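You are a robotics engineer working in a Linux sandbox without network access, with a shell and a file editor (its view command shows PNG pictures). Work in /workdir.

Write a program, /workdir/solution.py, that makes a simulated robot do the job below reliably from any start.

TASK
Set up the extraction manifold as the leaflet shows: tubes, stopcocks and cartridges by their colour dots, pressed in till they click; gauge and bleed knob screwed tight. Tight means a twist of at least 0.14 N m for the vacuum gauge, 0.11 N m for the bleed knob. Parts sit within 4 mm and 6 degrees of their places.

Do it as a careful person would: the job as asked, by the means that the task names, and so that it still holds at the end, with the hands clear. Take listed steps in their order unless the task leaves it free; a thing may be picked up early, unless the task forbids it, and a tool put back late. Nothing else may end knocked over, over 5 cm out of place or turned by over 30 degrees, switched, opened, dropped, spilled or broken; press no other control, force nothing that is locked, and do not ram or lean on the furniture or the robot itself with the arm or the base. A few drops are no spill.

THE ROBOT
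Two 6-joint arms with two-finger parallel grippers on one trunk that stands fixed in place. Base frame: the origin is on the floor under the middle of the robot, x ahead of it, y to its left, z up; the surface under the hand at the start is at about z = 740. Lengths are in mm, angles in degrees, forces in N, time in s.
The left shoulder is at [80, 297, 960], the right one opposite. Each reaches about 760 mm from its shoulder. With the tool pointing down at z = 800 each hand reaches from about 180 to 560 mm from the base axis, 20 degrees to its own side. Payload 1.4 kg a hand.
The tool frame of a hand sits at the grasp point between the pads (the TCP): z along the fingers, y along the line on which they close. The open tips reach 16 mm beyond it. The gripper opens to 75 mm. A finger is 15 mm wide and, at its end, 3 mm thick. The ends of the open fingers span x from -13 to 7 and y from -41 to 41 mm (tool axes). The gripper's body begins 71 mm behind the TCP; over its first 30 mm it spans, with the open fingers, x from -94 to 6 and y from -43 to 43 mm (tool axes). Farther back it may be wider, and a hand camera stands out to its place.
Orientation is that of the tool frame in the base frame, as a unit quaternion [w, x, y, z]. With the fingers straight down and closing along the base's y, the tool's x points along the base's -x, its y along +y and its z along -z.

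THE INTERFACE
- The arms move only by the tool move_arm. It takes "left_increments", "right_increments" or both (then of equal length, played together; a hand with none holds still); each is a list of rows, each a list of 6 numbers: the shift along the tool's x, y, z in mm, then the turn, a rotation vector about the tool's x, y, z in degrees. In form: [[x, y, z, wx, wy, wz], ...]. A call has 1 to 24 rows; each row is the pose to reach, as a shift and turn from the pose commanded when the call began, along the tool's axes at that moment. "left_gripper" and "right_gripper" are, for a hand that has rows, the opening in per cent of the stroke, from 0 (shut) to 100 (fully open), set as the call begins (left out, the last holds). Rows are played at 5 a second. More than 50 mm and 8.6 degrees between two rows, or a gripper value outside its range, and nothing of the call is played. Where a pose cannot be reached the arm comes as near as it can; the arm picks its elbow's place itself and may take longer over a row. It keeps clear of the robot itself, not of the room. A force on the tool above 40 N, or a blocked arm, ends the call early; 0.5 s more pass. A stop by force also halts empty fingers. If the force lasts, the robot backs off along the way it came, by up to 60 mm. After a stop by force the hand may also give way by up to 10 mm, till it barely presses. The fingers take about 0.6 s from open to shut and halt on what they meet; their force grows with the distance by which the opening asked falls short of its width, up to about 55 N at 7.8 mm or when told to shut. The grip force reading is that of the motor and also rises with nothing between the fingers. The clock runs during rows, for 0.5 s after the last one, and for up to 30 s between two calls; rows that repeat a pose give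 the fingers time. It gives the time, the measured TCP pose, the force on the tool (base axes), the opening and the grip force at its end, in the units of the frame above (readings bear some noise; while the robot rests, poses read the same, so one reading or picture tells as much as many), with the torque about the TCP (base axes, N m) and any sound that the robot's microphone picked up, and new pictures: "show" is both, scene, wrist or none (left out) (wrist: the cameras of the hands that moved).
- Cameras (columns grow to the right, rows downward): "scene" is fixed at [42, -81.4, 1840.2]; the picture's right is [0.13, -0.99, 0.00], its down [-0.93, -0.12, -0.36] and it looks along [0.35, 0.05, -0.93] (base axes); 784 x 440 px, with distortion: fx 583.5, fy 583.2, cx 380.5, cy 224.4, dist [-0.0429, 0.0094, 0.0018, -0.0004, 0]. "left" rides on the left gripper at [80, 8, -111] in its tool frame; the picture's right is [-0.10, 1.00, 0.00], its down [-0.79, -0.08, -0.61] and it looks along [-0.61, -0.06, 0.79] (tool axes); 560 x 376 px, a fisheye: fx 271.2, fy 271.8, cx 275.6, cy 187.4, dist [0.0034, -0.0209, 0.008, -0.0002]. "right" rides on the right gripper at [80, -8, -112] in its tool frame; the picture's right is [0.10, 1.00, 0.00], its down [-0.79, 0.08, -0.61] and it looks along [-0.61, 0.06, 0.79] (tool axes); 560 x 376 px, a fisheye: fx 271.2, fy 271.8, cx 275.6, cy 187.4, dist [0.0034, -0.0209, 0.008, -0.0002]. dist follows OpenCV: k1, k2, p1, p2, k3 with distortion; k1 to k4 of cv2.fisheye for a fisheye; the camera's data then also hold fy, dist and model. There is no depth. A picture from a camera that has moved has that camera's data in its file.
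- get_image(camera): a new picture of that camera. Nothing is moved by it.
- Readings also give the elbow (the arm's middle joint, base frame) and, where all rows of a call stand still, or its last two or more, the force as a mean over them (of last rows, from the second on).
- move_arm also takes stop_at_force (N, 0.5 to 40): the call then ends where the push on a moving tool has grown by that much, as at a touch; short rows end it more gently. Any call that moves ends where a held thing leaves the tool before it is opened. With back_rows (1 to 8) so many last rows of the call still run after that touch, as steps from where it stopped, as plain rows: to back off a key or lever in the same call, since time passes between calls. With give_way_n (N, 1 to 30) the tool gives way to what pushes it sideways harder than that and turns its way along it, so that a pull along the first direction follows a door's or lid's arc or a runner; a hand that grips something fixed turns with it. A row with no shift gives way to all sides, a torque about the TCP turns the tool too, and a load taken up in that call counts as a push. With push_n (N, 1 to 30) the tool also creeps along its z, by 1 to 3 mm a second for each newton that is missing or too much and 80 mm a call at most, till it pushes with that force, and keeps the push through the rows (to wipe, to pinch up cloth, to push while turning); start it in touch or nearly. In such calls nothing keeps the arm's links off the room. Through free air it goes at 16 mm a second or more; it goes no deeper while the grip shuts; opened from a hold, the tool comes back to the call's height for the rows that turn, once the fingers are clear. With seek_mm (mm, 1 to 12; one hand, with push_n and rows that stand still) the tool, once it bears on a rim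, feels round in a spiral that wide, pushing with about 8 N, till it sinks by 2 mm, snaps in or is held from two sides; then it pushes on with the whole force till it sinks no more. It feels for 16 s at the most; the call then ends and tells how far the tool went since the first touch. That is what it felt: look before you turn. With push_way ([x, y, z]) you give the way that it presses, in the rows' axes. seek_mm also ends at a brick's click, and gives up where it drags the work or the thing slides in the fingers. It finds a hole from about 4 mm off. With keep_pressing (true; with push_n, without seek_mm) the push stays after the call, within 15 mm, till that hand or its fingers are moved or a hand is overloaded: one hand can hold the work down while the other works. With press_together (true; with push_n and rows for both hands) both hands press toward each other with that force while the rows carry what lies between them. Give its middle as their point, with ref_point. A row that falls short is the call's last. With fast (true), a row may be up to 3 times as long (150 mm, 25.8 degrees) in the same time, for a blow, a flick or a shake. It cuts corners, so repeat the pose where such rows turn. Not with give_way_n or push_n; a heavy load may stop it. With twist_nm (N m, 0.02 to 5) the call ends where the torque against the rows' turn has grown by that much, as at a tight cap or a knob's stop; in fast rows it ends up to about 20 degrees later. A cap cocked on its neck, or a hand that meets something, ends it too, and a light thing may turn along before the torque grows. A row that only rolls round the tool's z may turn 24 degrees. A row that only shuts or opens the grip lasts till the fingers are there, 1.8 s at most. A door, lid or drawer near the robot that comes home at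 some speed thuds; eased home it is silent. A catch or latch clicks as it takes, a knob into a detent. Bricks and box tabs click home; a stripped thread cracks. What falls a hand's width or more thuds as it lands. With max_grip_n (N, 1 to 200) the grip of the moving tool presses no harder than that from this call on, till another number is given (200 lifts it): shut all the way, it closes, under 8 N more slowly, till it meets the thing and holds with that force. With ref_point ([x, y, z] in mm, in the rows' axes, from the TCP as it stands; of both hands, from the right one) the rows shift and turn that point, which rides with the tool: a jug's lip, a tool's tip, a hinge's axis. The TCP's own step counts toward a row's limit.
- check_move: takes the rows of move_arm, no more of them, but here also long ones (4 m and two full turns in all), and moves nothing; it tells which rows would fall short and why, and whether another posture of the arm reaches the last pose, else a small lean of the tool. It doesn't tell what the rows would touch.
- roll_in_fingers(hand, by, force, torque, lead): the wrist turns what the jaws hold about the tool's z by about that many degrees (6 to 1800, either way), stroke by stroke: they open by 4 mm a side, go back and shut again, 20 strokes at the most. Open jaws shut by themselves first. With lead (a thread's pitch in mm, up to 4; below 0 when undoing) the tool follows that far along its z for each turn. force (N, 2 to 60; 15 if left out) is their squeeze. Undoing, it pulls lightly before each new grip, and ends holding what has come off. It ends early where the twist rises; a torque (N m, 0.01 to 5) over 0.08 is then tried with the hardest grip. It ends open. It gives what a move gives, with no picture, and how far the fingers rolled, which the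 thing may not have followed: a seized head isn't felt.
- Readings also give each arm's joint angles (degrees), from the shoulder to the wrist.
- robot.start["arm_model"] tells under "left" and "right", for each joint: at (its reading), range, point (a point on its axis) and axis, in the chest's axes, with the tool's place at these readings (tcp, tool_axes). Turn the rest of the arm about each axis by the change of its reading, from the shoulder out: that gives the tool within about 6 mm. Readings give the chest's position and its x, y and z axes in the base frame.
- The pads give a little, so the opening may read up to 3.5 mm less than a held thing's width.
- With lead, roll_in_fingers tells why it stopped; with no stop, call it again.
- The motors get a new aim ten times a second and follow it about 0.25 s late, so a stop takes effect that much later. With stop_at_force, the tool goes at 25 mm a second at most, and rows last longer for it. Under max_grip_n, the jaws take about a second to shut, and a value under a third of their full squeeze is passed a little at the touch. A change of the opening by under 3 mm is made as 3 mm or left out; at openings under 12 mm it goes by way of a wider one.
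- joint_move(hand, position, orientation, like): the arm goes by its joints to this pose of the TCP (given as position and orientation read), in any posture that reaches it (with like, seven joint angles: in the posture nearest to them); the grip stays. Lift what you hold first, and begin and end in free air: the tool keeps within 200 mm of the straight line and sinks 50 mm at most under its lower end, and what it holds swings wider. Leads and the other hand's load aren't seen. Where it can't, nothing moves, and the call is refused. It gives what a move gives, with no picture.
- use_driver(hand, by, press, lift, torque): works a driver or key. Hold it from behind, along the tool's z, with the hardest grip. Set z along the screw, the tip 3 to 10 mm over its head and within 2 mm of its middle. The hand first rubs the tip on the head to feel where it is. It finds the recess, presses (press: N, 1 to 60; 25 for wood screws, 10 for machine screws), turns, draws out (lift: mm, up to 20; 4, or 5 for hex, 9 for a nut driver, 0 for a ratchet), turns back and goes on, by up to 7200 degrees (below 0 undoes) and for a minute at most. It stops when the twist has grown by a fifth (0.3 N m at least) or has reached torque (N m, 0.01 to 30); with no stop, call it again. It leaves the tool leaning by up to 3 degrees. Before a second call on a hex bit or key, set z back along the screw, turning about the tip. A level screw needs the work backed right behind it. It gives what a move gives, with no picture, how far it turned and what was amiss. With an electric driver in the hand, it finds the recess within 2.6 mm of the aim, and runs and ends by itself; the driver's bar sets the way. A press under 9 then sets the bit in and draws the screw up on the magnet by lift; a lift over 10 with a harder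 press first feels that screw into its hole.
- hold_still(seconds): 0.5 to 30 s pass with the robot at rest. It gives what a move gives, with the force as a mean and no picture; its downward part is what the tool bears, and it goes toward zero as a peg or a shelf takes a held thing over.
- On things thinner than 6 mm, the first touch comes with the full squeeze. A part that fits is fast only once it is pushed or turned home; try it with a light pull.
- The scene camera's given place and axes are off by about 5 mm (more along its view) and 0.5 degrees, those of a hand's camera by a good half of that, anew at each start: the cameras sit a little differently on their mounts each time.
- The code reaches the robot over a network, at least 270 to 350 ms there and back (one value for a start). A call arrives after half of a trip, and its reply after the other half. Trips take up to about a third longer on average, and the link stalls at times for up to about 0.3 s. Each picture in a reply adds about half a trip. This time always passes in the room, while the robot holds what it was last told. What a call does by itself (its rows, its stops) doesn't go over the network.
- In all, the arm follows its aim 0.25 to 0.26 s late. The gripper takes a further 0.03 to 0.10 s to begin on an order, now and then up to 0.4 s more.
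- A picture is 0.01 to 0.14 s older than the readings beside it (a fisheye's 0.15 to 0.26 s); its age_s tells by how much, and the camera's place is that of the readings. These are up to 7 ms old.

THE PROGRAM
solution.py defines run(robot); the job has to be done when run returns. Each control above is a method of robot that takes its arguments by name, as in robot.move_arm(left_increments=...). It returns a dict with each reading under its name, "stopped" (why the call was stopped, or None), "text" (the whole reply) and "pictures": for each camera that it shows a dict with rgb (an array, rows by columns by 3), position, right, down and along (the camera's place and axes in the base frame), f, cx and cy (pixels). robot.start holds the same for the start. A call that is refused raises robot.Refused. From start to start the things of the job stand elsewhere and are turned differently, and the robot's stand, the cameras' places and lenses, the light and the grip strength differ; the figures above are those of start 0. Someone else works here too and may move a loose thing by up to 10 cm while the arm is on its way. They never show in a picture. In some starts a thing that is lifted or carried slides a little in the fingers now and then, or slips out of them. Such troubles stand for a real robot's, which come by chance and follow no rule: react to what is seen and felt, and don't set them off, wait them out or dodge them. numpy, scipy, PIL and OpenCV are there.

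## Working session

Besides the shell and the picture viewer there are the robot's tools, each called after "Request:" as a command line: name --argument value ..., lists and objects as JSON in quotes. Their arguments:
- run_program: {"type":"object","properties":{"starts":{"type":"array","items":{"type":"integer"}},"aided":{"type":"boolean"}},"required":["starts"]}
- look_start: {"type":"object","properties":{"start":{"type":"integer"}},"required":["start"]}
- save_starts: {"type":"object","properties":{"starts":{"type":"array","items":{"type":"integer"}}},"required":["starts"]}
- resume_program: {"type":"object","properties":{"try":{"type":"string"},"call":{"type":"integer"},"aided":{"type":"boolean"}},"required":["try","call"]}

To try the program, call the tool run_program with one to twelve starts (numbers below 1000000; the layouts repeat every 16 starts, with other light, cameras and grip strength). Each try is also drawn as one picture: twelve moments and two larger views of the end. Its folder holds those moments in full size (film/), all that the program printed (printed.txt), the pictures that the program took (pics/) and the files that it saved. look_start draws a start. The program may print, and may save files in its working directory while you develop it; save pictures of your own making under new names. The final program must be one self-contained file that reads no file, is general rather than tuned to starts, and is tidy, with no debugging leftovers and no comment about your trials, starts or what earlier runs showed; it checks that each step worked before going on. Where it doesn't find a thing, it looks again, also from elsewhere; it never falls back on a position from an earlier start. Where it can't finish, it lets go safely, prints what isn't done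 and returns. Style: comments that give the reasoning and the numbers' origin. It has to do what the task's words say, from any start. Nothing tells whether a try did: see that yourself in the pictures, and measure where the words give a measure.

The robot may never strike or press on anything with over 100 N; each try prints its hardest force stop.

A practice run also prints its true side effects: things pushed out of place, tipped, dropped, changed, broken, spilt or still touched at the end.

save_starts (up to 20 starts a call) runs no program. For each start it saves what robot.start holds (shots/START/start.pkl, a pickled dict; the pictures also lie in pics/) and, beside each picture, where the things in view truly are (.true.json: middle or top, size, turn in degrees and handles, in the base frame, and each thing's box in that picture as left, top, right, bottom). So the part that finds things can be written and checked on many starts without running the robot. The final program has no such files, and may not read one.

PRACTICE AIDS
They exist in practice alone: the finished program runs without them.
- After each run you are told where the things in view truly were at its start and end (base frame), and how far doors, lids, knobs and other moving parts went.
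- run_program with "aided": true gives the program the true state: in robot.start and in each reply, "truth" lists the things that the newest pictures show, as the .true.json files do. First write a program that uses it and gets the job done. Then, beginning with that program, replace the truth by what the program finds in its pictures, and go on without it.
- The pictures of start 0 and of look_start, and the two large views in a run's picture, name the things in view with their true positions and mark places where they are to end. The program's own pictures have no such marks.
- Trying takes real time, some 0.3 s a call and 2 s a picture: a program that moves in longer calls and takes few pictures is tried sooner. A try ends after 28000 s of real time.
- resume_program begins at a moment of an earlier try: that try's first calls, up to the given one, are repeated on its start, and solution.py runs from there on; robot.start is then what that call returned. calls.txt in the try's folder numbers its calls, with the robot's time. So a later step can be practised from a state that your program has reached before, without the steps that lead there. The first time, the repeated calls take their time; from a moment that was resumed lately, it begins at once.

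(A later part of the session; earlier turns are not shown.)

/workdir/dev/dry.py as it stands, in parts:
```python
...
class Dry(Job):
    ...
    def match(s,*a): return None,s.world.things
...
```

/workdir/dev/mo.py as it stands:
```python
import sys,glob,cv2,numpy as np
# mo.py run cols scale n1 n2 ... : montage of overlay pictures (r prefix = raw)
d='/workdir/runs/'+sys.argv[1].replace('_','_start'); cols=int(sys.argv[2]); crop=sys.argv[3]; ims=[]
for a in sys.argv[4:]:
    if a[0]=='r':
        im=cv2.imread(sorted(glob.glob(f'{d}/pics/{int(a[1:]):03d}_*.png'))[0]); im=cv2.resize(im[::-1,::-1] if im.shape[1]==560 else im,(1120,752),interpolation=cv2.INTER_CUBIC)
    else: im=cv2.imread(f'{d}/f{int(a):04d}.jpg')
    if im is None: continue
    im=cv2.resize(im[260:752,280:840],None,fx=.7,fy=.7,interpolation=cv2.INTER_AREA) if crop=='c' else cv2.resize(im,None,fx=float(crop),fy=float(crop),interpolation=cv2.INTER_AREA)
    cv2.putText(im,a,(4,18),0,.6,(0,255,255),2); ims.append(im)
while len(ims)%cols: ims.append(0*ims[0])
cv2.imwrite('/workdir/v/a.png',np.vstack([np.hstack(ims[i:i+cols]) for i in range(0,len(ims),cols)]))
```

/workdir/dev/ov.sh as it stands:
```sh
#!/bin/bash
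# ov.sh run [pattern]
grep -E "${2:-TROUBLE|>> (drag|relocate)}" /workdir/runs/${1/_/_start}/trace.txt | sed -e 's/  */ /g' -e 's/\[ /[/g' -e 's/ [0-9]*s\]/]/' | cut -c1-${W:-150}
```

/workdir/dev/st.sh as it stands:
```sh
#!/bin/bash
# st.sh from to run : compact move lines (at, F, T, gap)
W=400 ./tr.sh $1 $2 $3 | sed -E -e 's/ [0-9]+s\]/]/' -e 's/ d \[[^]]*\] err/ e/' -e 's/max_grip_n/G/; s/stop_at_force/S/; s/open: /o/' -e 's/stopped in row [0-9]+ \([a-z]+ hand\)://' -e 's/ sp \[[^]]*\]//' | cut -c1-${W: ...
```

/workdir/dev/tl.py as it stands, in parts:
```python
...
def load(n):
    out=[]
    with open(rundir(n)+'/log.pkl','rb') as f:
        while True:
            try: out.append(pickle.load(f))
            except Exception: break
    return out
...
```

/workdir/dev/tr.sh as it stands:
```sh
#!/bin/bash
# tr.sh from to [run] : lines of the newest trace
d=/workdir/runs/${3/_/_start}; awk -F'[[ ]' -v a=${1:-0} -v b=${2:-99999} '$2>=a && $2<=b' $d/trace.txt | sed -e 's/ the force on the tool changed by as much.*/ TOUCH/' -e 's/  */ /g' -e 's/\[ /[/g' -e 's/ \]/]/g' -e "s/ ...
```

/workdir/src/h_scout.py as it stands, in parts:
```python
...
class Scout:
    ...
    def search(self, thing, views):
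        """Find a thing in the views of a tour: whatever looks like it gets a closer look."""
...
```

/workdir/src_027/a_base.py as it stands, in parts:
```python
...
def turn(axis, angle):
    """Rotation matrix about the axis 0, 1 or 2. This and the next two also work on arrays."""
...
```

Request:
run_program --starts '[0,1,2,4,6,7,9,13]' --aided true

```text
start 0: the program ran to its end; ended at 617 s after 270 calls; force stops 0; side effects: none; picture: runs/028_start0/film.png
truly, at the start (base frame, mm): manifold rack middle [443.0, -416.0, 794.0], turned -66.0 degrees; manifold lid middle [598.0, -369.0, 761.0], turned -98.0 degrees; red collection tube middle [439.0, 209.0, 794.0], turned -87.0 degrees; yellow collection tube middle [444.0, 126.0, 794.0], turned -87.0 degrees; green collection tube middle [434.0, 293.0, 794.0], turned -87.0 degrees; blue collection tube middle [441.0, 167.0, 794.0], turned -87.0 degrees; purple collection tube middle [436.0, 251.0, 794.0], turned -87.0 degrees; red stopcock middle [342.0, 162.0, 779.0], turned -87.0 degrees; red extraction cartridge middle [388.0, 248.0, 781.0], turned -87.0 degrees; yellow stopcock middle [335.0, 287.0, 779.0], turned -87.0 degrees; yellow extraction cartridge middle [393.0, 165.0, 781.0], turned -87.0 degrees; green stopcock middle [345.0, 120.0, 779.0], turned -87.0 degrees; green extraction cartridge middle [391.0, 206.0, 781.0], turned -87.0 degrees; blue stopcock middle [337.0, 245.0, 779.0], turned -87.0 degrees; blue extraction cartridge middle [396.0, 123.0, 781.0], turned -87.0 degrees; purple stopcock middle [340.0, 203.0, 779.0], turned -87.0 degrees
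truly, at the end (base frame, mm): manifold rack middle [472.0, -84.0, 804.0], turned -85.0 degrees; manifold lid middle [472.0, -86.0, 865.0], turned -85.0 degrees; yellow collection tube middle [444.0, 126.0, 794.0], turned -87.0 degrees; green collection tube middle [434.0, 293.0, 794.0], turned -87.0 degrees; blue collection tube middle [437.0, 169.0, 794.0], turned -86.0 degrees; purple collection tube middle [436.0, 251.0, 794.0], turned -87.0 degrees; red stopcock middle [346.0, 144.0, 775.0], turned 108.0 degrees; green stopcock middle [345.0, 119.0, 779.0], turned -86.0 degrees; purple extraction cartridge middle [535.0, 358.0, 749.0], turned -98.0 degrees; blanking stopper middle [480.0, -175.0, 892.0], turned 2.0 degrees; vacuum gauge middle [242.0, 25.0, 760.0], turned 36.0 degrees; bleed knob middle [285.0, -70.0, 755.0], turned 13.0 degrees; manifold tank middle [436.0, -88.0, 802.0], turned -85.0 degrees; gauge holder middle [309.0, -286.0, 748.0], turned -85.0 degrees; leaflet middle [679.0, 15.0, 873.0], turned -99.0 degrees; cartridge holder middle [392.0, 186.0, 755.0], turned -87.0 degrees
red tube True  ; red stopcock False no hand gets at the red stopcock ; plug False the plug was not heard to click ; red cartridge False the red cartridge has no stopcock to go on (no drop); calls 271 real 1091s cpu 64s troubles 6

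start 1: the program ran to its end; ended at 1246 s after 561 calls; force stops 0; side effects: none; picture: runs/028_start1/film.png
truly, at the start (base frame, mm): manifold rack middle [404.0, -276.0, 794.0], turned 4.0 degrees; manifold lid middle [564.0, -378.0, 761.0], turned -172.0 degrees; red collection tube middle [377.0, 203.0, 794.0], turned -95.0 degrees; yellow collection tube middle [369.0, 119.0, 794.0], turned -95.0 degrees; green collection tube middle [385.0, 286.0, 794.0], turned -95.0 degrees; blue collection tube middle [373.0, 161.0, 794.0], turned -95.0 degrees; purple collection tube middle [381.0, 245.0, 794.0], turned -95.0 degrees; red stopcock middle [275.0, 170.0, 779.0], turned -95.0 degrees; red extraction cartridge middle [334.0, 249.0, 781.0], turned -95.0 degrees; yellow stopcock middle [287.0, 296.0, 779.0], turned -95.0 degrees; yellow extraction cartridge middle [326.0, 166.0, 781.0], turned -95.0 degrees; green stopcock middle [271.0, 129.0, 779.0], turned -95.0 degrees; green extraction cartridge middle [330.0, 207.0, 781.0], turned -95.0 degrees; blue stopcock middle [283.0, 254.0, 779.0], turned -95.0 degrees; blue extraction cartridge middle [322.0, 124.0, 781.0], turned -95.0 degrees; purple stopcock middle [279.0, 212.0, 779.0], turned -95.0 degrees
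truly, at the end (base frame, mm): manifold rack middle [407.0, -88.0, 804.0], turned -86.0 degrees; manifold lid middle [406.0, -89.0, 865.0], turned -86.0 degrees; red collection tube middle [401.0, 2.0, 804.0], turned 162.0 degrees; yellow collection tube middle [372.0, 119.0, 794.0], turned -97.0 degrees; green collection tube middle [388.0, 286.0, 794.0], turned -96.0 degrees; blue collection tube middle [376.0, 160.0, 794.0], turned -96.0 degrees; purple collection tube middle [384.0, 244.0, 794.0], turned -96.0 degrees; red stopcock middle [403.0, 0.0, 896.0], turned 77.0 degrees; red extraction cartridge middle [341.0, 290.0, 781.0], turned -84.0 degrees; yellow stopcock middle [289.0, 295.0, 779.0], turned -96.0 degrees; yellow extraction cartridge middle [328.0, 165.0, 781.0], turned -96.0 degrees; green stopcock middle [273.0, 128.0, 779.0], turned -96.0 degrees; green extraction cartridge middle [332.0, 207.0, 781.0], turned -96.0 degrees; blue stopcock middle [285.0, 254.0, 779.0], turned -96.0 degrees; blue extraction cartridge middle [324.0, 123.0, 781.0], turned -96.0 degrees; purple stopcock middle [281.0, 212.0, 779.0], turned -96.0 degrees
red tube True  ; red stopcock True  ; plug True  ; red cartridge False the red cartridge is not to be seen ; calls 562 real 2002s cpu 104s troubles 8

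start 2: the program ran to its end; ended at 1929 s after 879 calls; force stops 1, the hardest at 40 N; side effects: none; picture: runs/028_start2/film.png
truly, at the start (base frame, mm): manifold rack middle [392.0, -434.0, 794.0], turned -84.0 degrees; manifold lid middle [640.0, -442.0, 761.0], turned 157.0 degrees; red collection tube middle [532.0, 219.0, 794.0], turned -70.0 degrees; yellow collection tube middle [561.0, 140.0, 794.0], turned -70.0 degrees; green collection tube middle [504.0, 298.0, 794.0], turned -70.0 degrees; blue collection tube middle [547.0, 180.0, 794.0], turned -70.0 degrees; purple collection tube middle [518.0, 259.0, 794.0], turned -70.0 degrees; red stopcock middle [453.0, 146.0, 779.0], turned -70.0 degrees; red extraction cartridge middle [473.0, 242.0, 781.0], turned -70.0 degrees; yellow stopcock middle [411.0, 264.0, 779.0], turned -70.0 degrees; yellow extraction cartridge middle [502.0, 163.0, 781.0], turned -70.0 degrees; green stopcock middle [468.0, 106.0, 779.0], turned -70.0 degrees; green extraction cartridge middle [487.0, 203.0, 781.0], turned -70.0 degrees; blue stopcock middle [425.0, 225.0, 779.0], turned -70.0 degrees; blue extraction cartridge middle [516.0, 124.0, 781.0], turned -70.0 degrees; purple stopcock middle [439.0, 185.0, 779.0], turned -70.0 degrees
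truly, at the end (base frame, mm): manifold rack middle [471.0, -110.0, 804.0], turned -96.0 degrees; manifold lid middle [470.0, -111.0, 865.0], turned -97.0 degrees; red collection tube middle [482.0, -20.0, 804.0], turned -140.0 degrees; yellow collection tube middle [598.0, 144.0, 794.0], turned -64.0 degrees; blue collection tube middle [580.0, 182.0, 794.0], turned -64.0 degrees; purple collection tube middle [543.0, 257.0, 794.0], turned -64.0 degrees; red stopcock middle [494.0, 143.0, 779.0], turned 167.0 degrees; yellow extraction cartridge middle [536.0, 160.0, 781.0], turned -64.0 degrees; green stopcock middle [509.0, 101.0, 779.0], turned -64.0 degrees; green extraction cartridge middle [518.0, 198.0, 781.0], turned -64.0 degrees; blue extraction cartridge middle [555.0, 123.0, 781.0], turned -64.0 degrees; purple extraction cartridge middle [580.0, 406.0, 749.0], turned -74.0 degrees; blanking stopper middle [426.0, 78.0, 753.0], turned -64.0 degrees; vacuum gauge middle [523.0, -280.0, 760.0], turned -176.0 degrees; bleed knob middle [193.0, -375.0, 755.0], turned 90.0 degrees; manifold tank middle [435.0, -107.0, 802.0], turned -97.0 degrees
red tube True  ; red stopcock False gave up on the red stopcock: the red stopcock does not go in ; plug False no hand gets at the plug ; red cartridge False the red cartridge has no stopcock to go on (no drop); calls 880 real 3325s cpu 188s troubles 14

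start 4: the program ran to its end; ended at 1351 s after 545 calls; force stops 0; side effects: none; picture: runs/028_start4/film.png
truly, at the start (base frame, mm): manifold rack middle [405.0, -302.0, 794.0], turned -91.0 degrees; manifold lid middle [579.0, -323.0, 761.0], turned 62.0 degrees; red collection tube middle [465.0, 335.0, 794.0], turned -81.0 degrees; yellow collection tube middle [478.0, 252.0, 794.0], turned -81.0 degrees; green collection tube middle [452.0, 418.0, 794.0], turned -81.0 degrees; blue collection tube middle [471.0, 294.0, 794.0], turned -81.0 degrees; purple collection tube middle [458.0, 377.0, 794.0], turned -81.0 degrees; red stopcock middle [373.0, 278.0, 779.0], turned -81.0 degrees; red extraction cartridge middle [411.0, 369.0, 781.0], turned -81.0 degrees; yellow stopcock middle [354.0, 403.0, 779.0], turned -81.0 degrees; yellow extraction cartridge middle [424.0, 286.0, 781.0], turned -81.0 degrees; green stopcock middle [380.0, 237.0, 779.0], turned -81.0 degrees; green extraction cartridge middle [417.0, 328.0, 781.0], turned -81.0 degrees; blue stopcock middle [360.0, 361.0, 779.0], turned -81.0 degrees; blue extraction cartridge middle [430.0, 245.0, 781.0], turned -81.0 degrees; purple stopcock middle [367.0, 320.0, 779.0], turned -81.0 degrees
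truly, at the end (base frame, mm): manifold rack middle [508.0, 8.0, 804.0], turned -90.0 degrees; manifold lid middle [507.0, 5.0, 865.0], turned -91.0 degrees; red collection tube middle [542.0, 316.0, 790.0], turned -90.0 degrees; yellow collection tube middle [478.0, 252.0, 794.0], turned -81.0 degrees; green collection tube middle [452.0, 418.0, 794.0], turned -81.0 degrees; blue collection tube middle [471.0, 294.0, 794.0], turned -81.0 degrees; purple collection tube middle [458.0, 377.0, 794.0], turned -81.0 degrees; red stopcock middle [514.0, 150.0, 745.0], turned -120.0 degrees; red extraction cartridge middle [411.0, 369.0, 781.0], turned -81.0 degrees; yellow extraction cartridge middle [424.0, 286.0, 781.0], turned -81.0 degrees; green stopcock middle [380.0, 237.0, 779.0], turned -81.0 degrees; green extraction cartridge middle [418.0, 328.0, 781.0], turned -81.0 degrees; blue extraction cartridge middle [431.0, 245.0, 781.0], turned -81.0 degrees; purple extraction cartridge middle [650.0, 440.0, 749.0], turned -119.0 degrees; blanking stopper middle [404.0, 54.0, 787.0], turned -102.0 degrees; vacuum gauge middle [300.0, -291.0, 760.0], turned 119.0 degrees
red tube False the red tube is not to be seen ; red stopcock False no hand gets at the red stopcock ; plug False no hand gets at the plug ; red cartridge False the red cartridge has no stopcock to go on (no drop); calls 546 real 2029s cpu 160s troubles 12

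start 6: the program ran to its end; ended at 1590 s after 723 calls; force stops 0; side effects: none; picture: runs/028_start6/film.png
truly, at the start (base frame, mm): manifold rack middle [433.0, -443.0, 794.0], turned -96.0 degrees; manifold lid middle [640.0, -530.0, 761.0], turned -144.0 degrees; red collection tube middle [506.0, 160.0, 794.0], turned -77.0 degrees; yellow collection tube middle [525.0, 78.0, 794.0], turned -77.0 degrees; green collection tube middle [487.0, 242.0, 794.0], turned -77.0 degrees; blue collection tube middle [516.0, 119.0, 794.0], turned -77.0 degrees; purple collection tube middle [497.0, 201.0, 794.0], turned -77.0 degrees; red stopcock middle [419.0, 97.0, 779.0], turned -77.0 degrees; red extraction cartridge middle [450.0, 190.0, 781.0], turned -77.0 degrees; yellow stopcock middle [391.0, 220.0, 779.0], turned -77.0 degrees; yellow extraction cartridge middle [469.0, 108.0, 781.0], turned -77.0 degrees; green stopcock middle [428.0, 56.0, 779.0], turned -77.0 degrees; green extraction cartridge middle [459.0, 149.0, 781.0], turned -77.0 degrees; blue stopcock middle [400.0, 179.0, 779.0], turned -77.0 degrees; blue extraction cartridge middle [478.0, 67.0, 781.0], turned -77.0 degrees; purple stopcock middle [409.0, 138.0, 779.0], turned -77.0 degrees
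truly, at the end (base frame, mm): manifold rack middle [486.0, -174.0, 804.0], turned -92.0 degrees; manifold lid middle [522.0, -122.0, 879.0], turned -111.0 degrees; red collection tube middle [576.0, 133.0, 794.0], turned -99.0 degrees; yellow collection tube middle [581.0, -64.0, 790.0], turned -89.0 degrees; green collection tube middle [588.0, 216.0, 794.0], turned -99.0 degrees; blue collection tube middle [573.0, 94.0, 794.0], turned -98.0 degrees; purple collection tube middle [582.0, 175.0, 794.0], turned -99.0 degrees; red stopcock middle [471.0, 106.0, 779.0], turned -99.0 degrees; red extraction cartridge middle [534.0, 182.0, 781.0], turned -98.0 degrees; yellow stopcock middle [536.0, -74.0, 915.0], turned -110.0 degrees; yellow extraction cartridge middle [537.0, -76.0, 964.0], turned 58.0 degrees; green stopcock middle [465.0, 65.0, 779.0], turned -99.0 degrees; green extraction cartridge middle [528.0, 140.0, 781.0], turned -98.0 degrees; blue stopcock middle [484.0, 189.0, 779.0], turned -98.0 degrees; blue extraction cartridge middle [411.0, 167.0, 749.0], turned 133.0 degrees; purple stopcock middle [477.0, 148.0, 779.0], turned -98.0 degrees
yellow tube False the yellow tube is not to be seen ; yellow stopcock True  ; plug False no hand gets at the plug ; yellow cartridge True  ; calls 724 real 2797s cpu 112s troubles 12

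start 7: the program ran to its end; ended at 1160 s after 493 calls; force stops 1, the hardest at 44 N; side effects: none; picture: runs/028_start7/film.png
truly, at the start (base frame, mm): manifold rack middle [265.0, -474.0, 794.0], turned 167.0 degrees; manifold lid middle [463.0, -386.0, 761.0], turned -85.0 degrees; red collection tube middle [376.0, 185.0, 794.0], turned -117.0 degrees; yellow collection tube middle [338.0, 110.0, 794.0], turned -117.0 degrees; green collection tube middle [414.0, 260.0, 794.0], turned -117.0 degrees; blue collection tube middle [357.0, 147.0, 794.0], turned -117.0 degrees; purple collection tube middle [395.0, 222.0, 794.0], turned -117.0 degrees; red stopcock middle [268.0, 192.0, 779.0], turned -117.0 degrees; red extraction cartridge middle [352.0, 244.0, 781.0], turned -117.0 degrees; yellow stopcock middle [325.0, 305.0, 779.0], turned -117.0 degrees; yellow extraction cartridge middle [314.0, 169.0, 781.0], turned -117.0 degrees; green stopcock middle [250.0, 155.0, 779.0], turned -117.0 degrees; green extraction cartridge middle [333.0, 206.0, 781.0], turned -117.0 degrees; blue stopcock middle [306.0, 267.0, 779.0], turned -117.0 degrees; blue extraction cartridge middle [295.0, 131.0, 781.0], turned -117.0 degrees; purple stopcock middle [287.0, 230.0, 779.0], turned -117.0 degrees
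truly, at the end (base frame, mm): manifold rack middle [415.0, -119.0, 804.0], turned -92.0 degrees; manifold lid middle [413.0, -119.0, 865.0], turned -92.0 degrees; yellow collection tube middle [320.0, 31.0, 748.0], turned -69.0 degrees; green collection tube middle [412.0, 258.0, 794.0], turned -117.0 degrees; blue collection tube middle [354.0, 146.0, 794.0], turned -117.0 degrees; red stopcock middle [266.0, 192.0, 779.0], turned -117.0 degrees; yellow stopcock middle [412.0, -65.0, 896.0], turned -93.0 degrees; yellow extraction cartridge middle [449.0, -115.0, 882.0], turned -150.0 degrees; green stopcock middle [247.0, 155.0, 779.0], turned -117.0 degrees; blue extraction cartridge middle [292.0, 131.0, 781.0], turned -118.0 degrees; purple stopcock middle [285.0, 229.0, 779.0], turned -117.0 degrees; blanking stopper middle [295.0, -184.0, 747.0], turned 85.0 degrees; vacuum gauge middle [353.0, -348.0, 760.0], turned 112.0 degrees; bleed knob middle [227.0, -150.0, 755.0], turned -77.0 degrees; manifold tank middle [380.0, -119.0, 802.0], turned -92.0 degrees; leaflet middle [679.0, -133.0, 873.0], turned -91.0 degrees
yellow tube False the yellow tube is not to be seen ; yellow stopcock True  ; plug False no hand gets at the plug ; yellow cartridge False the yellow cartridge was not heard to click ; calls 494 real 1889s cpu 78s troubles 12

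start 9: the program ran to its end; ended at 1319 s after 575 calls; force stops 0; side effects: none; picture: runs/028_start9/film.png
truly, at the start (base frame, mm): manifold rack middle [408.0, -457.0, 794.0], turned -163.0 degrees; manifold lid middle [651.0, -383.0, 761.0], turned -93.0 degrees; red collection tube middle [428.0, 171.0, 794.0], turned -94.0 degrees; yellow collection tube middle [422.0, 87.0, 794.0], turned -94.0 degrees; green collection tube middle [435.0, 255.0, 794.0], turned -94.0 degrees; blue collection tube middle [425.0, 129.0, 794.0], turned -94.0 degrees; purple collection tube middle [432.0, 213.0, 794.0], turned -94.0 degrees; red stopcock middle [326.0, 137.0, 779.0], turned -94.0 degrees; red extraction cartridge middle [384.0, 217.0, 781.0], turned -94.0 degrees; yellow stopcock middle [336.0, 262.0, 779.0], turned -94.0 degrees; yellow extraction cartridge middle [377.0, 133.0, 781.0], turned -94.0 degrees; green stopcock middle [323.0, 95.0, 779.0], turned -94.0 degrees; green extraction cartridge middle [381.0, 175.0, 781.0], turned -94.0 degrees; blue stopcock middle [333.0, 220.0, 779.0], turned -94.0 degrees; blue extraction cartridge middle [374.0, 91.0, 781.0], turned -94.0 degrees; purple stopcock middle [329.0, 178.0, 779.0], turned -94.0 degrees
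truly, at the end (base frame, mm): manifold rack middle [520.0, -105.0, 804.0], turned -83.0 degrees; manifold lid middle [519.0, -106.0, 865.0], turned -84.0 degrees; red collection tube middle [466.0, 36.0, 786.0], turned -66.0 degrees; yellow collection tube middle [422.0, 88.0, 794.0], turned -94.0 degrees; blue collection tube middle [425.0, 130.0, 794.0], turned -94.0 degrees; red stopcock middle [506.0, -17.0, 896.0], turned -83.0 degrees; red extraction cartridge middle [509.0, -17.0, 942.0], turned -110.0 degrees; yellow extraction cartridge middle [377.0, 133.0, 781.0], turned -94.0 degrees; green stopcock middle [323.0, 95.0, 779.0], turned -94.0 degrees; green extraction cartridge middle [381.0, 175.0, 781.0], turned -94.0 degrees; blue extraction cartridge middle [374.0, 91.0, 781.0], turned -94.0 degrees; purple extraction cartridge middle [355.0, 348.0, 749.0], turned -141.0 degrees; blanking stopper middle [528.0, -196.0, 891.0], turned -112.0 degrees; vacuum gauge middle [633.0, -200.0, 760.0], turned -88.0 degrees; bleed knob middle [470.0, -273.0, 755.0], turned 87.0 degrees; manifold tank middle [484.0, -110.0, 802.0], turned -83.0 degrees
red tube False the red tube is not to be seen ; red stopcock True  ; plug True  ; red cartridge True  ; calls 576 real 2120s cpu 104s troubles 5

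start 13: the program ran to its end; ended at 1344 s after 618 calls; force stops 0; side effects: spe tap green on the floor; picture: runs/028_start13/film.png
truly, at the start (base frame, mm): manifold rack middle [407.0, -270.0, 794.0], turned -80.0 degrees; manifold lid middle [566.0, -225.0, 761.0], turned -110.0 degrees; red collection tube middle [461.0, 364.0, 794.0], turned -88.0 degrees; yellow collection tube middle [464.0, 280.0, 794.0], turned -88.0 degrees; green collection tube middle [457.0, 448.0, 794.0], turned -88.0 degrees; blue collection tube middle [462.0, 322.0, 794.0], turned -88.0 degrees; purple collection tube middle [459.0, 406.0, 794.0], turned -88.0 degrees; red stopcock middle [363.0, 318.0, 779.0], turned -88.0 degrees; red extraction cartridge middle [411.0, 404.0, 781.0], turned -88.0 degrees; yellow stopcock middle [358.0, 444.0, 779.0], turned -88.0 degrees; yellow extraction cartridge middle [414.0, 320.0, 781.0], turned -88.0 degrees; green stopcock middle [365.0, 276.0, 779.0], turned -88.0 degrees; green extraction cartridge middle [413.0, 362.0, 781.0], turned -88.0 degrees; blue stopcock middle [360.0, 402.0, 779.0], turned -88.0 degrees; blue extraction cartridge middle [416.0, 278.0, 781.0], turned -88.0 degrees; purple stopcock middle [361.0, 360.0, 779.0], turned -88.0 degrees
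truly, at the end (base frame, mm): manifold rack middle [461.0, 72.0, 804.0], turned -84.0 degrees; manifold lid middle [458.0, 73.0, 865.0], turned -84.0 degrees; red collection tube middle [466.0, 367.0, 794.0], turned -86.0 degrees; yellow collection tube middle [472.0, 283.0, 794.0], turned -86.0 degrees; blue collection tube middle [469.0, 325.0, 794.0], turned -86.0 degrees; purple collection tube middle [463.0, 409.0, 794.0], turned -86.0 degrees; red extraction cartridge middle [416.0, 405.0, 781.0], turned -86.0 degrees; yellow stopcock middle [362.0, 444.0, 779.0], turned -86.0 degrees; yellow extraction cartridge middle [421.0, 321.0, 781.0], turned -86.0 degrees; green extraction cartridge middle [418.0, 363.0, 781.0], turned -86.0 degrees; blue extraction cartridge middle [424.0, 279.0, 781.0], turned -86.0 degrees; purple extraction cartridge middle [428.0, 520.0, 749.0], turned 170.0 degrees; blanking stopper middle [468.0, -17.0, 891.0], turned -154.0 degrees; vacuum gauge middle [241.0, -121.0, 760.0], turned 136.0 degrees; bleed knob middle [332.0, -272.0, 755.0], turned -165.0 degrees; manifold tank middle [425.0, 68.0, 802.0], turned -84.0 degrees
green tube False the green tube is not to be seen ; green stopcock False gave up on the green stopcock: the green stopcock was not seen where it had been ; plug True  ; green cartridge False the green cartridge has no stopcock to go on (no drop); calls 619 real 2140s cpu 139s troubles 13
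```

```bash
cd /workdir/dev; cat > dr.sh <<'E'
#!/bin/bash
# dr.sh run: drill summary
W=400 ./ov.sh $1 'TROUBLE|DRILL|TRUTH|>> (seize|put|drag)|found' | awk '/DRILL/{f=1} f' | sed -E -e "s/\[\{'name': '[a-z ]*', //; s/'size': \[[^]]*\],? ?//; s/'(middle|turn[a-z_]*)': //g; s/\}\]//; s/ believed.*//" -e 's/>> //; s/ in [0-9]+ / /; s/(red|yellow|green) //; s/\.[0-9]?([] ,])/\1/g' | awk -v a=${2:-0} -v b=${3:-9999} '{n=substr($1,2)+0} n>=a&&n<=b' | cut -c1-${W:-100}
E
chmod +x dr.sh; for r in 0 1; do echo == $r; ./dr.sh 028_$r; done
```

```text
== 0
[94] DRILL drop tube [534 118 869]
[96] TROUBLE the tube slipped out
[104] found tube 36 0.97 [604 166 748 ] [-0 0 -0 ] -63.1
[104] TRUTH 'centre': [576, 219, 748], 'yaw': 30, 'tilt': 90, 'foot_top_z': [737, 758]
[104] seize tube@bench[605 167 748] left lean-70 tilt0 h88
[111] put tube@tray[-105 0 4]
[123] seize tube@tray[-105 0 4] left lean20 tilt0 h90
[133] put tube@rack[-90 0 4]
[145] drag lid@bench[595 -378 739]
[158] found lid 188 0.93 [466 -361 739] [0 -0 1] -99.2
[158] TRUTH 'centre': [473, -354, 761], 'yaw': -97, 'tilt': 0, 'foot_top_z': [740, 782]
[158] seize lid@bench[467 -361 739] right lean10 tilt0 h40
[165] put lid@tank[0 0 104]
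[179] seize stopcock@tray[21 -48 22] left lean20 tilt0 h29
[188] put stopcock@lid[-90 0 35]
[190] DRILL drop stopcock [386 126 879]
[192] TROUBLE the stopcock slipped out
[210] found stopcock 36 0.78 [339 136 772 ] [1 0 -0 ] -82.4
[210] TRUTH 'centre': [346, 144, 775], 'yaw': 108, 'tilt': 88, 'foot_top_z': [767, 783]
[210] TROUBLE no hand gets at the stopcock
[210] seize plug@tray[105 -48 22] right lean10 tilt0 h20
[220] put plug@lid[90 0 35]
[221] DRILL drop plug [375 -2 871]
[223] TROUBLE the plug slipped out
[233] found plug 24 0.67 [358 -12 746] [-0 -0 0] -161.8
[233] TRUTH []
[233] seize plug@bench[362 -11 743] left lean65 tilt0 h21
[241] put plug@lid[90 0 35]
[270] TROUBLE the plug was not heard to click
[270] TROUBLE the cartridge has no stopcock to go on
== 1
[90] DRILL drop tube [425 156 841 ]
[92] TROUBLE the tube slipped out
[94] found tube 34 0.94 [434 160 748 ] [1 -0 -0 ] -179.9
[94] TRUTH 'centre': [490, 154, 748], 'yaw': -94, 'tilt': 90, 'foot_top_z': [737, 758]
[94] seize tube@bench[435 160 748 ] left lean90 tilt0 h50
[101] put tube@bench[405 418 748 ]
[111] seize tube@bench[404 418 748 ] left lean55 tilt0 h88
[119] put tube@tray[-21 48 4]
[129] seize tube@tray[-21 48 4] left lean15 tilt0 h90
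[137] put tube@rack[-90 0 4]
[148] seize lid@bench[566 -375 739] right lean10 tilt0 h40
[157] put lid@tank[0 0 104]
[172] seize stopcock@tray[21 -48 22] left lean15 tilt0 h29
[182] put stopcock@lid[-90 0 35]
[184] DRILL drop stopcock [390 21 910]
[186] TROUBLE the stopcock slipped out
[212] found stopcock 44 0.83 [386 86 774 ] [-0 0 0 ] 77.9
[212] TRUTH 'centre': [372, 95, 775], 'yaw': -121, 'tilt': 88, 'foot_top_z': [767, 783]
[229] found stopcock 47 0.84 [477 339 746 ] [0 1 0 ] -3.8
[229] TRUTH 'centre': [486, 356, 745], 'yaw': 167, 'tilt': 88, 'foot_top_z': [737, 753]
[229] seize stopcock@bench[477 339 746 ] left lean50 tilt0 h32
[235] found stopcock 44 0.81 [477 340 746 ] [0 1 0 ] -3.1
[235] TRUTH 'centre': [486, 356, 745], 'yaw': 167, 'tilt': 88, 'foot_top_z': [737, 753]
[235] TROUBLE the stopcock was not seen where it had been
[235] seize stopcock@bench[477 340 745] left lean50 tilt0 h31
[243] put stopcock@tray[21 -48 22]
[262] TRUTH 'centre': [276, 169, 779], 'yaw': -77, 'tilt': 0, 'foot_top_z': [762, 797]
[262] seize stopcock@tray[21 -48 22] left lean20 tilt0 h29
[273] TROUBLE the fingers missed the stopcock
[274] seize stopcock@tray[21 -48 22] left lean40 tilt0 h29
[281] put stopcock@lid[-90 0 35]
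[302] seize plug@tray[105 -48 22] right lean5 tilt0 h20
[313] put plug@lid[90 0 35]
[314] DRILL drop plug [302 -46 921]
[316] TROUBLE the plug slipped out
[325] found plug 19 0.86 [246 -107 745] [-0 -0 0 ] -135.0
[325] TRUTH []
[325] seize plug@bench[246 -107 745] right lean-95 tilt0 h17
[337] put plug@bench[250 17 745]
[349] seize plug@bench[250 16 745] left lean75 tilt0 h21
[371] found plug 23 0.88 [251 18 749] [-0 -0 0] -90.2
[371] TRUTH []
[371] TROUBLE the plug was not seen where it had been
[371] seize plug@bench[252 17 744] left lean45 tilt0 h21
[379] put plug@lid[90 0 35]
[401] seize cartridge@tray[-63 -0 4] left lean20 tilt0 h45
[410] put cartridge@lid[-90 0 62]
[411] DRILL drop cartridge [336 298 789]
[413] TROUBLE the cartridge slipped out
[561] TROUBLE the cartridge is not to be seen
[561] TRUTH 'centre': [341, 290, 781], 'yaw': -84, 'tilt': 0, 'foot_top_z': [744, 818]
```

```bash
cd /workdir/dev; sed -i "s/s\/ believed.\*\/\/\"/s\/, 'foot_top.*\/\/; s\/ believed.*\/\/; s\/'\/\/g\"/" dr.sh; for r in 2 4 6; do echo == $r; ./dr.sh 028_$r | grep -v -E "slipped out|TRUTH \[\]|no stopcock to"; done
```

```text
== 2
[99] DRILL drop tube [645 162 799]
[103] found tube 34 0.97 [650 166 748 ] [-0 0 -0 ] -23.6
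[103] TRUTH centre: [613, 205, 748], yaw: 41, tilt: 90
[103] seize tube@bench[650 166 748 ] left lean-65 tilt0 h88
[111] put tube@tray[-105 0 4]
[127] seize tube@tray[-105 0 4] left lean45 tilt0 h90
[137] put tube@rack[-90 0 4]
[151] seize lid@bench[641 -443 739] right lean30 tilt0 h42
[160] put lid@tank[0 0 104]
[173] seize stopcock@tray[21 -48 22] left lean25 tilt0 h29
[183] put stopcock@lid[-90 0 35]
[184] DRILL drop stopcock [472 94 875]
[194] found stopcock 41 0.79 [424 42 746 ] [0 1 0] -0.7
[194] TRUTH centre: [417, 59, 745], yaw: -170, tilt: 88
[194] seize stopcock@bench[424 42 745] left lean-55 tilt13 h31
[206] found stopcock 43 0 [424 43 746 ] [0 1 0] -0.7
[206] TRUTH centre: [417, 59, 745], yaw: -170, tilt: 88
[206] TROUBLE the stopcock was not seen where it had been
[206] seize stopcock@bench[424 43 745] left lean90 tilt13 h32
[215] put stopcock@bench[280 36 746]
[231] found stopcock 35 0 [278 37 746 ] [-0 -1 -0] 178.2
[231] TRUTH centre: [277, 18, 745], yaw: 8, tilt: 88
[231] seize stopcock@bench[278 37 746 ] left lean65 tilt-13 h32
[238] put stopcock@tray[21 -48 22]
[317] TROUBLE the stopcock does not go in
[318] put stopcock@tray[21 -48 22]
[392] seize stopcock@tray[21 -48 22] left lean25 tilt0 h29
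[399] TROUBLE the fingers missed the stopcock
[407] found stopcock 32 0 [470 140 773] [1 -0 -0 ] -105.6
[407] TRUTH centre: [481, 140, 775], yaw: 87, tilt: 88
[422] found stopcock 36 0.72 [277 159 746 ] [0 -0 -0 ] -119.7
[422] TRUTH centre: [289, 152, 745], yaw: 72, tilt: 88
[422] seize stopcock@bench[277 159 745] right lean60 tilt13 h32
[440] found stopcock 46 0.81 [314 97 746 ] [0 -0 -0 ] -116.6
[440] TRUTH centre: [328, 92, 745], yaw: 72, tilt: 88
[440] TROUBLE the stopcock was not seen where it had been
[451] TROUBLE the fingers missed the stopcock
[456] found stopcock 35 0.65 [316 102 746 ] [0 -0 -0 ] -122.2
[456] TRUTH centre: [329, 94, 745], yaw: 68, tilt: 88
[456] seize stopcock@bench[317 102 745] left lean90 tilt13 h32
[463] put stopcock@bench[254 -18 746 ]
[485] found stopcock 36 0.65 [254 -19 746 ] [0 0 0 ] -32.3
[485] TRUTH centre: [257, -4, 745], yaw: 158, tilt: 88
[485] seize stopcock@bench[254 -19 745] left lean65 tilt13 h32
[496] put stopcock@tray[21 -48 22]
[583] TROUBLE the stopcock does not go in
[583] TROUBLE gave up on the stopcock: the red stopcock does not go in
[584] put stopcock@tray[21 -48 22]
[596] seize plug@tray[105 -48 22] right lean35 tilt0 h21
[607] put plug@lid[90 0 35]
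[608] DRILL drop plug [429 79 803]
[634] found plug 19 0.68 [447 93 756] [0 0 -0] -92.4
[634] seize plug@bench[436 79 763] left lean-90 tilt0 h21
[710] found plug 23 0.79 [476 -130 905] [0 -0 -0] 109.6
[710] TROUBLE the plug was not seen where it had been
[710] seize plug@bench[469 -127 894 ] right lean95 tilt0 h17
[879] found plug 24 0.89 [387 -163 776] [0 -0 -0] 105.8
[879] TROUBLE the plug was not seen where it had been
[879] TROUBLE no hand gets at the plug
== 4
[100] DRILL drop tube [538 322 807]
[109] TROUBLE no hand can look there
[160] TROUBLE no hand can look there
[231] TROUBLE the tube is not to be seen
[231] TRUTH centre: [541, 316, 790], yaw: -90, tilt: 0
[231] seize lid@bench[575 -322 739] right lean-15 tilt0 h41
[241] put lid@bench[400 -405 740]
[253] seize lid@bench[399 -405 740 ] right lean35 tilt0 h42
[261] put lid@tank[0 0 104]
[276] seize stopcock@tray[21 -48 22] left lean20 tilt0 h29
[285] put stopcock@lid[-90 0 35]
[287] DRILL drop stopcock [470 182 899]
[299] found stopcock 35 0.76 [525 142 746 ] [-0 0 0 ] 71.0
[299] TRUTH centre: [514, 150, 745], yaw: -120, tilt: 88
[313] found stopcock 38 0.75 [524 142 746 ] [-0 0 0 ] 67.9
[313] TRUTH centre: [514, 150, 745], yaw: -120, tilt: 88
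[313] TROUBLE the stopcock was not seen where it had been
[313] TROUBLE no hand gets at the stopcock
[313] seize plug@tray[105 -48 22] right lean30 tilt0 h21
[323] put plug@lid[90 0 35]
[324] DRILL drop plug [401 50 925 ]
[439] found plug 25 0.89 [397 49 778] [0 0 -0 ] -123.9
[439] TRUTH centre: [404, 54, 787], yaw: -102, tilt: 0
[439] seize plug@bench[400 53 775] left lean-90 tilt0 h21
[453] found plug 22 0.79 [386 67 785] [0 -0 0 ] -40.9
[453] TRUTH centre: [404, 54, 787], yaw: -102, tilt: 0
[453] TROUBLE the plug was not seen where it had been
[453] seize plug@bench[385 68 786] right lean-90 tilt0 h21
[545] found plug 24 0.83 [533 71 887] [0 -0 -0] 120.0
[545] TRUTH centre: [404, 54, 787], yaw: -102, tilt: 0
[545] TROUBLE the plug was not seen where it had been
[545] TROUBLE no hand gets at the plug
== 6
[96] DRILL drop tube [577 -63 863]
[109] TROUBLE no hand can look there
[170] TROUBLE no hand can look there
[281] TROUBLE the tube is not to be seen
[281] TRUTH centre: [581, -64, 790], yaw: -89, tilt: 1
[281] drag lid@bench[638 -532 739]
[296] found lid 190 0.95 [390 -560 739] [0 -0 1] -144.6
[296] TRUTH centre: [395, -558, 761], yaw: -145, tilt: 0
[296] seize lid@bench[390 -560 739] right lean0 tilt0 h39
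[303] put lid@tank[0 0 104]
[316] seize stopcock@tray[-105 -48 22] right lean40 tilt0 h29
[325] put stopcock@lid[-54 0 35]
[327] DRILL drop stopcock [370 101 816]
[341] found stopcock 44 0.79 [268 134 746 ] [0 -0 0 ] -126.5
[341] TRUTH centre: [289, 128, 745], yaw: 66, tilt: 88
[341] seize stopcock@bench[269 134 745] left lean65 tilt13 h24
[352] put stopcock@tray[-105 -48 22]
[435] TROUBLE the stopcock does not go in
[437] put stopcock@tray[-105 -48 22]
[492] seize stopcock@tray[-105 -48 22] left lean40 tilt0 h29
[497] found tray 453 0 [520 122 740 ] [-0 -0 1] -99.1
[497] TROUBLE the tray was not seen where it had been
[497] seize stopcock@tray[-105 -48 22] left lean40 tilt0 h29
[503] TROUBLE the fingers missed the stopcock
[510] found stopcock 37 0.82 [443 302 746 ] [0 0 -0 ] -56.5
[510] TRUTH centre: [464, 309, 745], yaw: 114, tilt: 88
[510] seize stopcock@bench[443 302 746 ] left lean90 tilt13 h32
[517] TROUBLE the fingers missed the stopcock
[522] found stopcock 38 0.73 [429 340 746 ] [-0 -1 0 ] 171.5
[522] TRUTH centre: [429, 323, 745], yaw: -19, tilt: 88
[522] seize stopcock@bench[429 340 746 ] left lean-45 tilt0 h31
[530] put stopcock@tray[-105 -48 22]
[544] TRUTH centre: [490, 232, 779], yaw: -67, tilt: 0
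[544] seize stopcock@tray[-105 -48 22] left lean40 tilt0 h29
[550] put stopcock@lid[-54 0 35]
[570] seize plug@tray[105 -48 22] right lean15 tilt0 h20
[581] put plug@lid[90 0 35]
[583] DRILL drop plug [420 -176 919]
[660] found plug 24 0.83 [430 -236 885 ] [0 0 -0] -138.1
[660] TROUBLE no hand gets at the plug
[660] seize cartridge@tray[21 -0 4] left lean45 tilt0 h45
[669] put cartridge@lid[-54 0 62]
[671] DRILL drop cartridge [515 33 877]
[675] found cartridge 41 0.85 [518 30 777] [0 0 0] 73.2
[675] TRUTH centre: [537, 65, 779], yaw: -29, tilt: 88
[691] found cartridge 50 0.89 [348 209 747] [-1 0 0 ] 168.9
[691] TRUTH centre: [316, 214, 749], yaw: -105, tilt: 88
[691] seize cartridge@bench[348 209 747] right lean75 tilt0 h45
[702] put cartridge@lid[-54 0 62]
```

```bash
cd /workdir/dev; cat > th.py <<'E'
# th.py run name: where a thing truly was whenever that changed
import pickle,sys,numpy as np
f=open(f"/workdir/runs/{sys.argv[1].replace('_','_start')}/log.pkl",'rb'); last=None; seen=0
while True:
    try: n,name,kw,o=pickle.load(f)
    except EOFError: break
    for t in (o.get('truth') or []):
        if all(w in t['name'] for w in sys.argv[2].split()):
            v=np.r_[t['centre'],t['yaw'],t['tilt']]
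            if last is None or np.abs(v-last).max()>float(sys.argv[3] if len(sys.argv)>3 else 3): print(f'{seen}..{n}',v.round(),end=' | '); last=v
            seen=n
print()
E
python th.py 028_6 lid; python th.py 028_6 'cartridge holder'; python th.py 028_1 'red stopcock';  python th.py 028_13 'green stopcock'
```

```text
0..0 [ 640. -530.  761. -144.    0.] | 289..290 [ 486. -548.  761. -144.    1.] | 290..291 [ 395. -557.  761. -144.    1.] | 302..303 [ 396. -556.  787. -145.    1.] | 303..304 [ 421. -408.  922. -119.    1.] | 304..305 [ 484. -170.  898.  -92.    1.] | 307..308 [ 485. -174.  896.  -92.    0.] | 308..309 [ 485. -174.  891.  -92.    0.] | 310..311 [ 485. -174.  887.  -92.    0.] | 312..313 [ 484. -174.  865.  -92.    0.] | 720..721 [ 521. -129.  942. -114.   36.] | 721..722 [ 522. -122.  879. -111.    7.] | 

0..0 [275. 170. 779. -95.   0.] | 181..182 [277. 171. 808. -96.   0.] | 182..183 [277. 170. 877. -96.   0.] | 183..184 [388.  20. 930. -88.   1.] | 184..185 [ 372.   95.  775. -121.   88.] | 219..220 [ 372.   95.  806. -124.   88.] | 220..221 [ 293.   96.  831. -124.   88.] | 221..222 [ 452.   94.  833. -121.   88.] | 222..223 [484. 357. 778. 165.  88.] | 223..224 [486. 356. 745. 164.  88.] | 241..242 [ 486.  355.  746. -172.   94.] | 242..243 [ 486.  355.  770. -172.   94.] | 243..244 [284. 354. 838. -46.  48.] | 244..245 [253. 336. 838. -60.  25.] | 245..246 [257. 179. 842. -76.   4.] | 246..247 [277. 168. 808. -77.   4.] | 248..249 [275. 168. 799. -78.   3.] | 250..251 [276. 168. 794. -78.   3.] | 252..253 [276. 168. 780. -77.   3.] | 279..280 [278. 167. 780. -27.   2.] | 280..281 [278. 168. 808. -27.   2.] | 281..282 [278. 168. 842. -27.   2.] | 282..283 [321.  59. 950.  17.  25.] | 283..284 [403.   1. 926.  71.   2.] | 285..286 [405.  -1. 916.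  75.   2.] | 287..288 [406.   1. 909.  78.   2.] | 288..289 [405.   2. 904.  78.   2.] | 291..292 [404.   1. 898.  78.   3.] | 
0..0 [365. 276. 779. -88.   0.] | 267..268 [365. 276. 808. -89.   1.] | 268..269 [345. 279. 843. -89.   1.] | 269..270 [358. 244. 875. -89.   1.] | 270..271 [ 126.  321.  712. -169.   18.] | 271..272 [-27. 302.  15. -72.  43.] | 272..273 [-31. 314.   5. 155.  88.] | 
```

```bash
cd /workdir/dev; W=175 ./st.sh 700 723 028_6 | grep -v CHECK | cut -c1-175; python mo.py 028_6 3 0.4 706 708 2>/dev/null; ls ../runs/028_start6/f07*.jpg
```

```text
[700] r 5 e [1.9 0.1 1.9] 0.7 at [303.8 215.9 761.5] F [-0.8 -1.8 0.6] T [1 1 -1] gap 30.6 {S: 6}  TOUCH
[701] r 1 e [0.3 -0.6 -1.6] 0.5 at [302.6 215.1 760.] F [0. -0.7 1.6] T [-1 7 3] gap 14.3 {G: 200, o0.0}
[702] r 4 e [0.1 -0.1 -2.4] 0.2 at [301.9 215.4 787.7] F [-0.7 0.6 -1.1] T [-1 2 -1] gap 14.0 
[702] >> put yellow cartridge@lid[-54. 0. 62.]
[703] r 19 e [-0.3 0.6 0.] 0.3 at [302.7 4.3 802.7] F [1.6 1.5 -1.2] T [-5 0 0] gap 14.0 
[704] r 17 e [0.1 -1.7 -1.5] 0.3 at [414.7 -68.7 1005.2] F [-0.7 0.2 0.3] T [1 -1 1] gap 14.0 
[705] r 6 e [-0.5 -0.5 -1.5] 0.7 at [470.6 -124.2 980.3] F [-1.2 -0.8 -0.7] T [0 4 0] gap 14.0 
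[706] look r d [-0.1 0.4 0.1 -0. -0. 0.] tray:164/64 HELD [1.7 0.2 -1.1 0.2 1.6 0.] 29 0.71
[707] r 3 e [-0.1 1.1 1.] 0.5 at [469.5 -123.4 973.6] F [0.6 -0.3 1.3] T [0 3 0] gap 14.0 
[708] look r d [-0.5 -0.3 -0.3 -0. 0. 0.] lid:48/66 tray:166/62 HELD [1.5 0.3 -1.2 0.2 1. 0.] 30 0.71
[708] offset [0.5 0.1 21.7]
[709] r 5 e [0.8 -0.3 -0.7] 0.1 at [469.7 -124.3 965.4] F [-0.3 -1. 0.2] T [0 4 2] gap 14.0 {S: 8}
[710] r 1 e [-0.5 0.4 0.5] 0.1 at [468.5 -123.7 964.1] F [-0.5 0.7 -0.1] T [0 3 0] gap 14.0 {S: 8}
[710] offset [-0.5 0.4 11.5]
[711] r 1 e [0.5 -0.5 -0.1] 0.4 at [469.5 -124.6 963.] F [-0.2 -0.1 1.1] T [-2 3 -3] gap 14.0 {S: 8}
[711] offset [0.5 -0.2 10.5]
[712] r 5 e [1.3 0.6 3.2] 0.6 at [470.3 -123.5 959.6] F [-1.3 -0.2 1.8] T [-4 5 2] gap 14.0 
[713] r 2 e [11.8 4.1 26.4] 5.8 at [469.7 -123.7 957.6] F [2.6 -0.4 4.5] T [0 -4 -1] gap 14.0 
[714] r 2 e [20.5 9.8 43.2] 9.9 at [469. -124.6 954.6] F [0.6 0.9 9.5] T [10 -13 -2] gap 14.0 
[715] r 2 e [26.9 12.8 53.7] 13.0 at [467.7 -125.6 951.8] F [1.2 0.7 11.2] T [11 -18 3] gap 13.8 
[716] r 2 e [35.7 16. 65.8] 16.8 at [465.3 -125.8 948.1] F [2.9 1.6 12.9] T [12 -27 4] gap 13.8 
[717] r 2 e [46.7 21.1 77.9] 20.3 at [464. -125.5 944.7] F [3.2 1.1 14.4] T [12 -35 3] gap 13.8 
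[718] r 2 e [59.5 27.3 88.4] 24.2 at [461.1 -126.9 937.8] F [9.3 3.2 15.8] T [23 -47 3] gap 13.8 heard: snap
[719] r 2 e [76.1 34.5 112.8] 30.9 at [467.4 -124.5 950.9] F [-2.7 -2.2 7.9] T [-1 5 1] gap 13.8 
[720] r 2 e [54.8 28.4 94.2] 24.8 at [468.4 -125.6 953.] F [-3.6 -0.9 1.9] T [-3 11 0] gap 13.8 
[720] offset [-0.3 -2.6 0.4]
[720] offset [-0.3 -2.6 0.4]
[720] >> release off [-0.3 -2.6 0.4] tilt 1.7
[721] r 4 e [16.4 7.8 92.6] 20.6 at [486.1 -116.5 1044.4] F [-0.6 -0.5 -3.2] T [6 5 1] gap 13.8 
[722] r 1 e [16.5 8. 104.7] 23.2 at [486.4 -116.1 1056.4] F [1.3 -0.7 -1.1] T [0 1 3] gap 36.8 {o37.0}
[723] r 6 e [-2.3 0.2 4.6] 0.8 at [485. -117.8 1105.9] F [-1. -0.9 -1.2] T [0 -2 1] gap 36.8 
../runs/028_start6/f0706.jpg
../runs/028_start6/f0708.jpg
```

```bash
cd /workdir/dev; python - <<'E'
import pickle,numpy as np,re
f=open('/workdir/runs/028_start6/log.pkl','rb')
while True:
    try: n,name,kw,o=pickle.load(f)
    except EOFError: break
    if 716<=n<=720: print(n,np.round(kw['right_increments'][-1],1),o['time'],o['stopped'],o['right_joint angles'],[l[:250] for l in o['text'].split('\n') if not re.match(r'(left|right)_|time|chest|truth',l)])
E
grep -h -E "^\[[0-9]+ [0-9]+s\] [lr] 2 " ../runs/027_*/trace.txt | python -c "
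import sys,re,numpy as np
E=[]
for l in sys.stdin:
    m=re.search(r'err \[([^]]*)\] ([0-9.]+)',l); E.append((np.linalg.norm(list(map(float,m[1].split()))),float(m[2])))
E=np.array(E); print(np.sort(E[:,0])[-12:].round(),np.sort(E[:,1])[-12:])"
```

```text
716 [19.4  0.1 -3.4 -0.1  4.2 -0. ] 1579.5 None [23.1, 3.0, 0.0, 142.3, -41.1, 89.7, 2.0] ["right joints allow a turn about the tool's z of: [120.0, -120.0]"]
717 [20.2  0.4 -3.3 -0.2  4.4 -0.2] 1580.8 None [23.3, 3.3, 0.0, 142.2, -40.6, 89.8, 1.9] ["right joints allow a turn about the tool's z of: [120.0, -120.0]"]
718 [24.2 -1.7 -4.   0.3  5.3 -0.4] 1582.0 None [23.3, 3.4, 0.0, 142.4, -39.4, 89.8, 1.5] ["right joints allow a turn about the tool's z of: [120.0, -120.0]", 'heard: snap']
719 [16.  -2.4 -1.6  0.6  3.5 -0.3] 1583.8 None [23.1, 3.4, 0.0, 142.3, -42.5, 89.9, 1.3] ["right joints allow a turn about the tool's z of: [110.0, -120.0]"]
720 [-30.5  -1.8   1.8   0.6  -6.6   0. ] 1585.0 None [23.5, 3.3, 0.0, 142.3, -43.0, 90.8, 1.4] ["right joints allow a turn about the tool's z of: [110.0, -120.0]"]
[101. 102. 102. 104. 105. 106. 108. 108. 113. 116. 140. 151.] [21.4 21.4 21.8 22.4 22.4 23.  23.3 23.4 23.5 23.6 29.8 32.1]
```

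```bash
cd /workdir/dev; python - <<'E'
import glob,re,numpy as np
for fn in sorted(glob.glob('/workdir/runs/02[678]_*/trace.txt')):
    for l in open(fn):
        m=re.match(r'\[(\d+) \d+s\] [lr] \d+ d .*err \[([^]]*)\] ([0-9.]+)',l)
        if m and float(m[3])>23.3: print(fn[14:-10].replace('start',''),m[1],round(np.linalg.norm(list(map(float,m[2].split())))),m[3],end=' | ')
E
```

```text
027_70 653 113 23.6 | 027_70 654 151 32.1 | 027_72 688 116 23.5 | 027_72 759 140 29.8 | 027_75 695 108 23.4 | 028_0 258 142 30.3 | 028_0 266 126 26.2 | 028_13 602 108 23.5 | 028_13 603 144 31.5 | 028_6 718 110 24.2 | 028_6 719 140 30.9 | 028_6 720 113 24.8 | 028_7 484 142 31.3 | 028_7 491 127 27.6 | 
```

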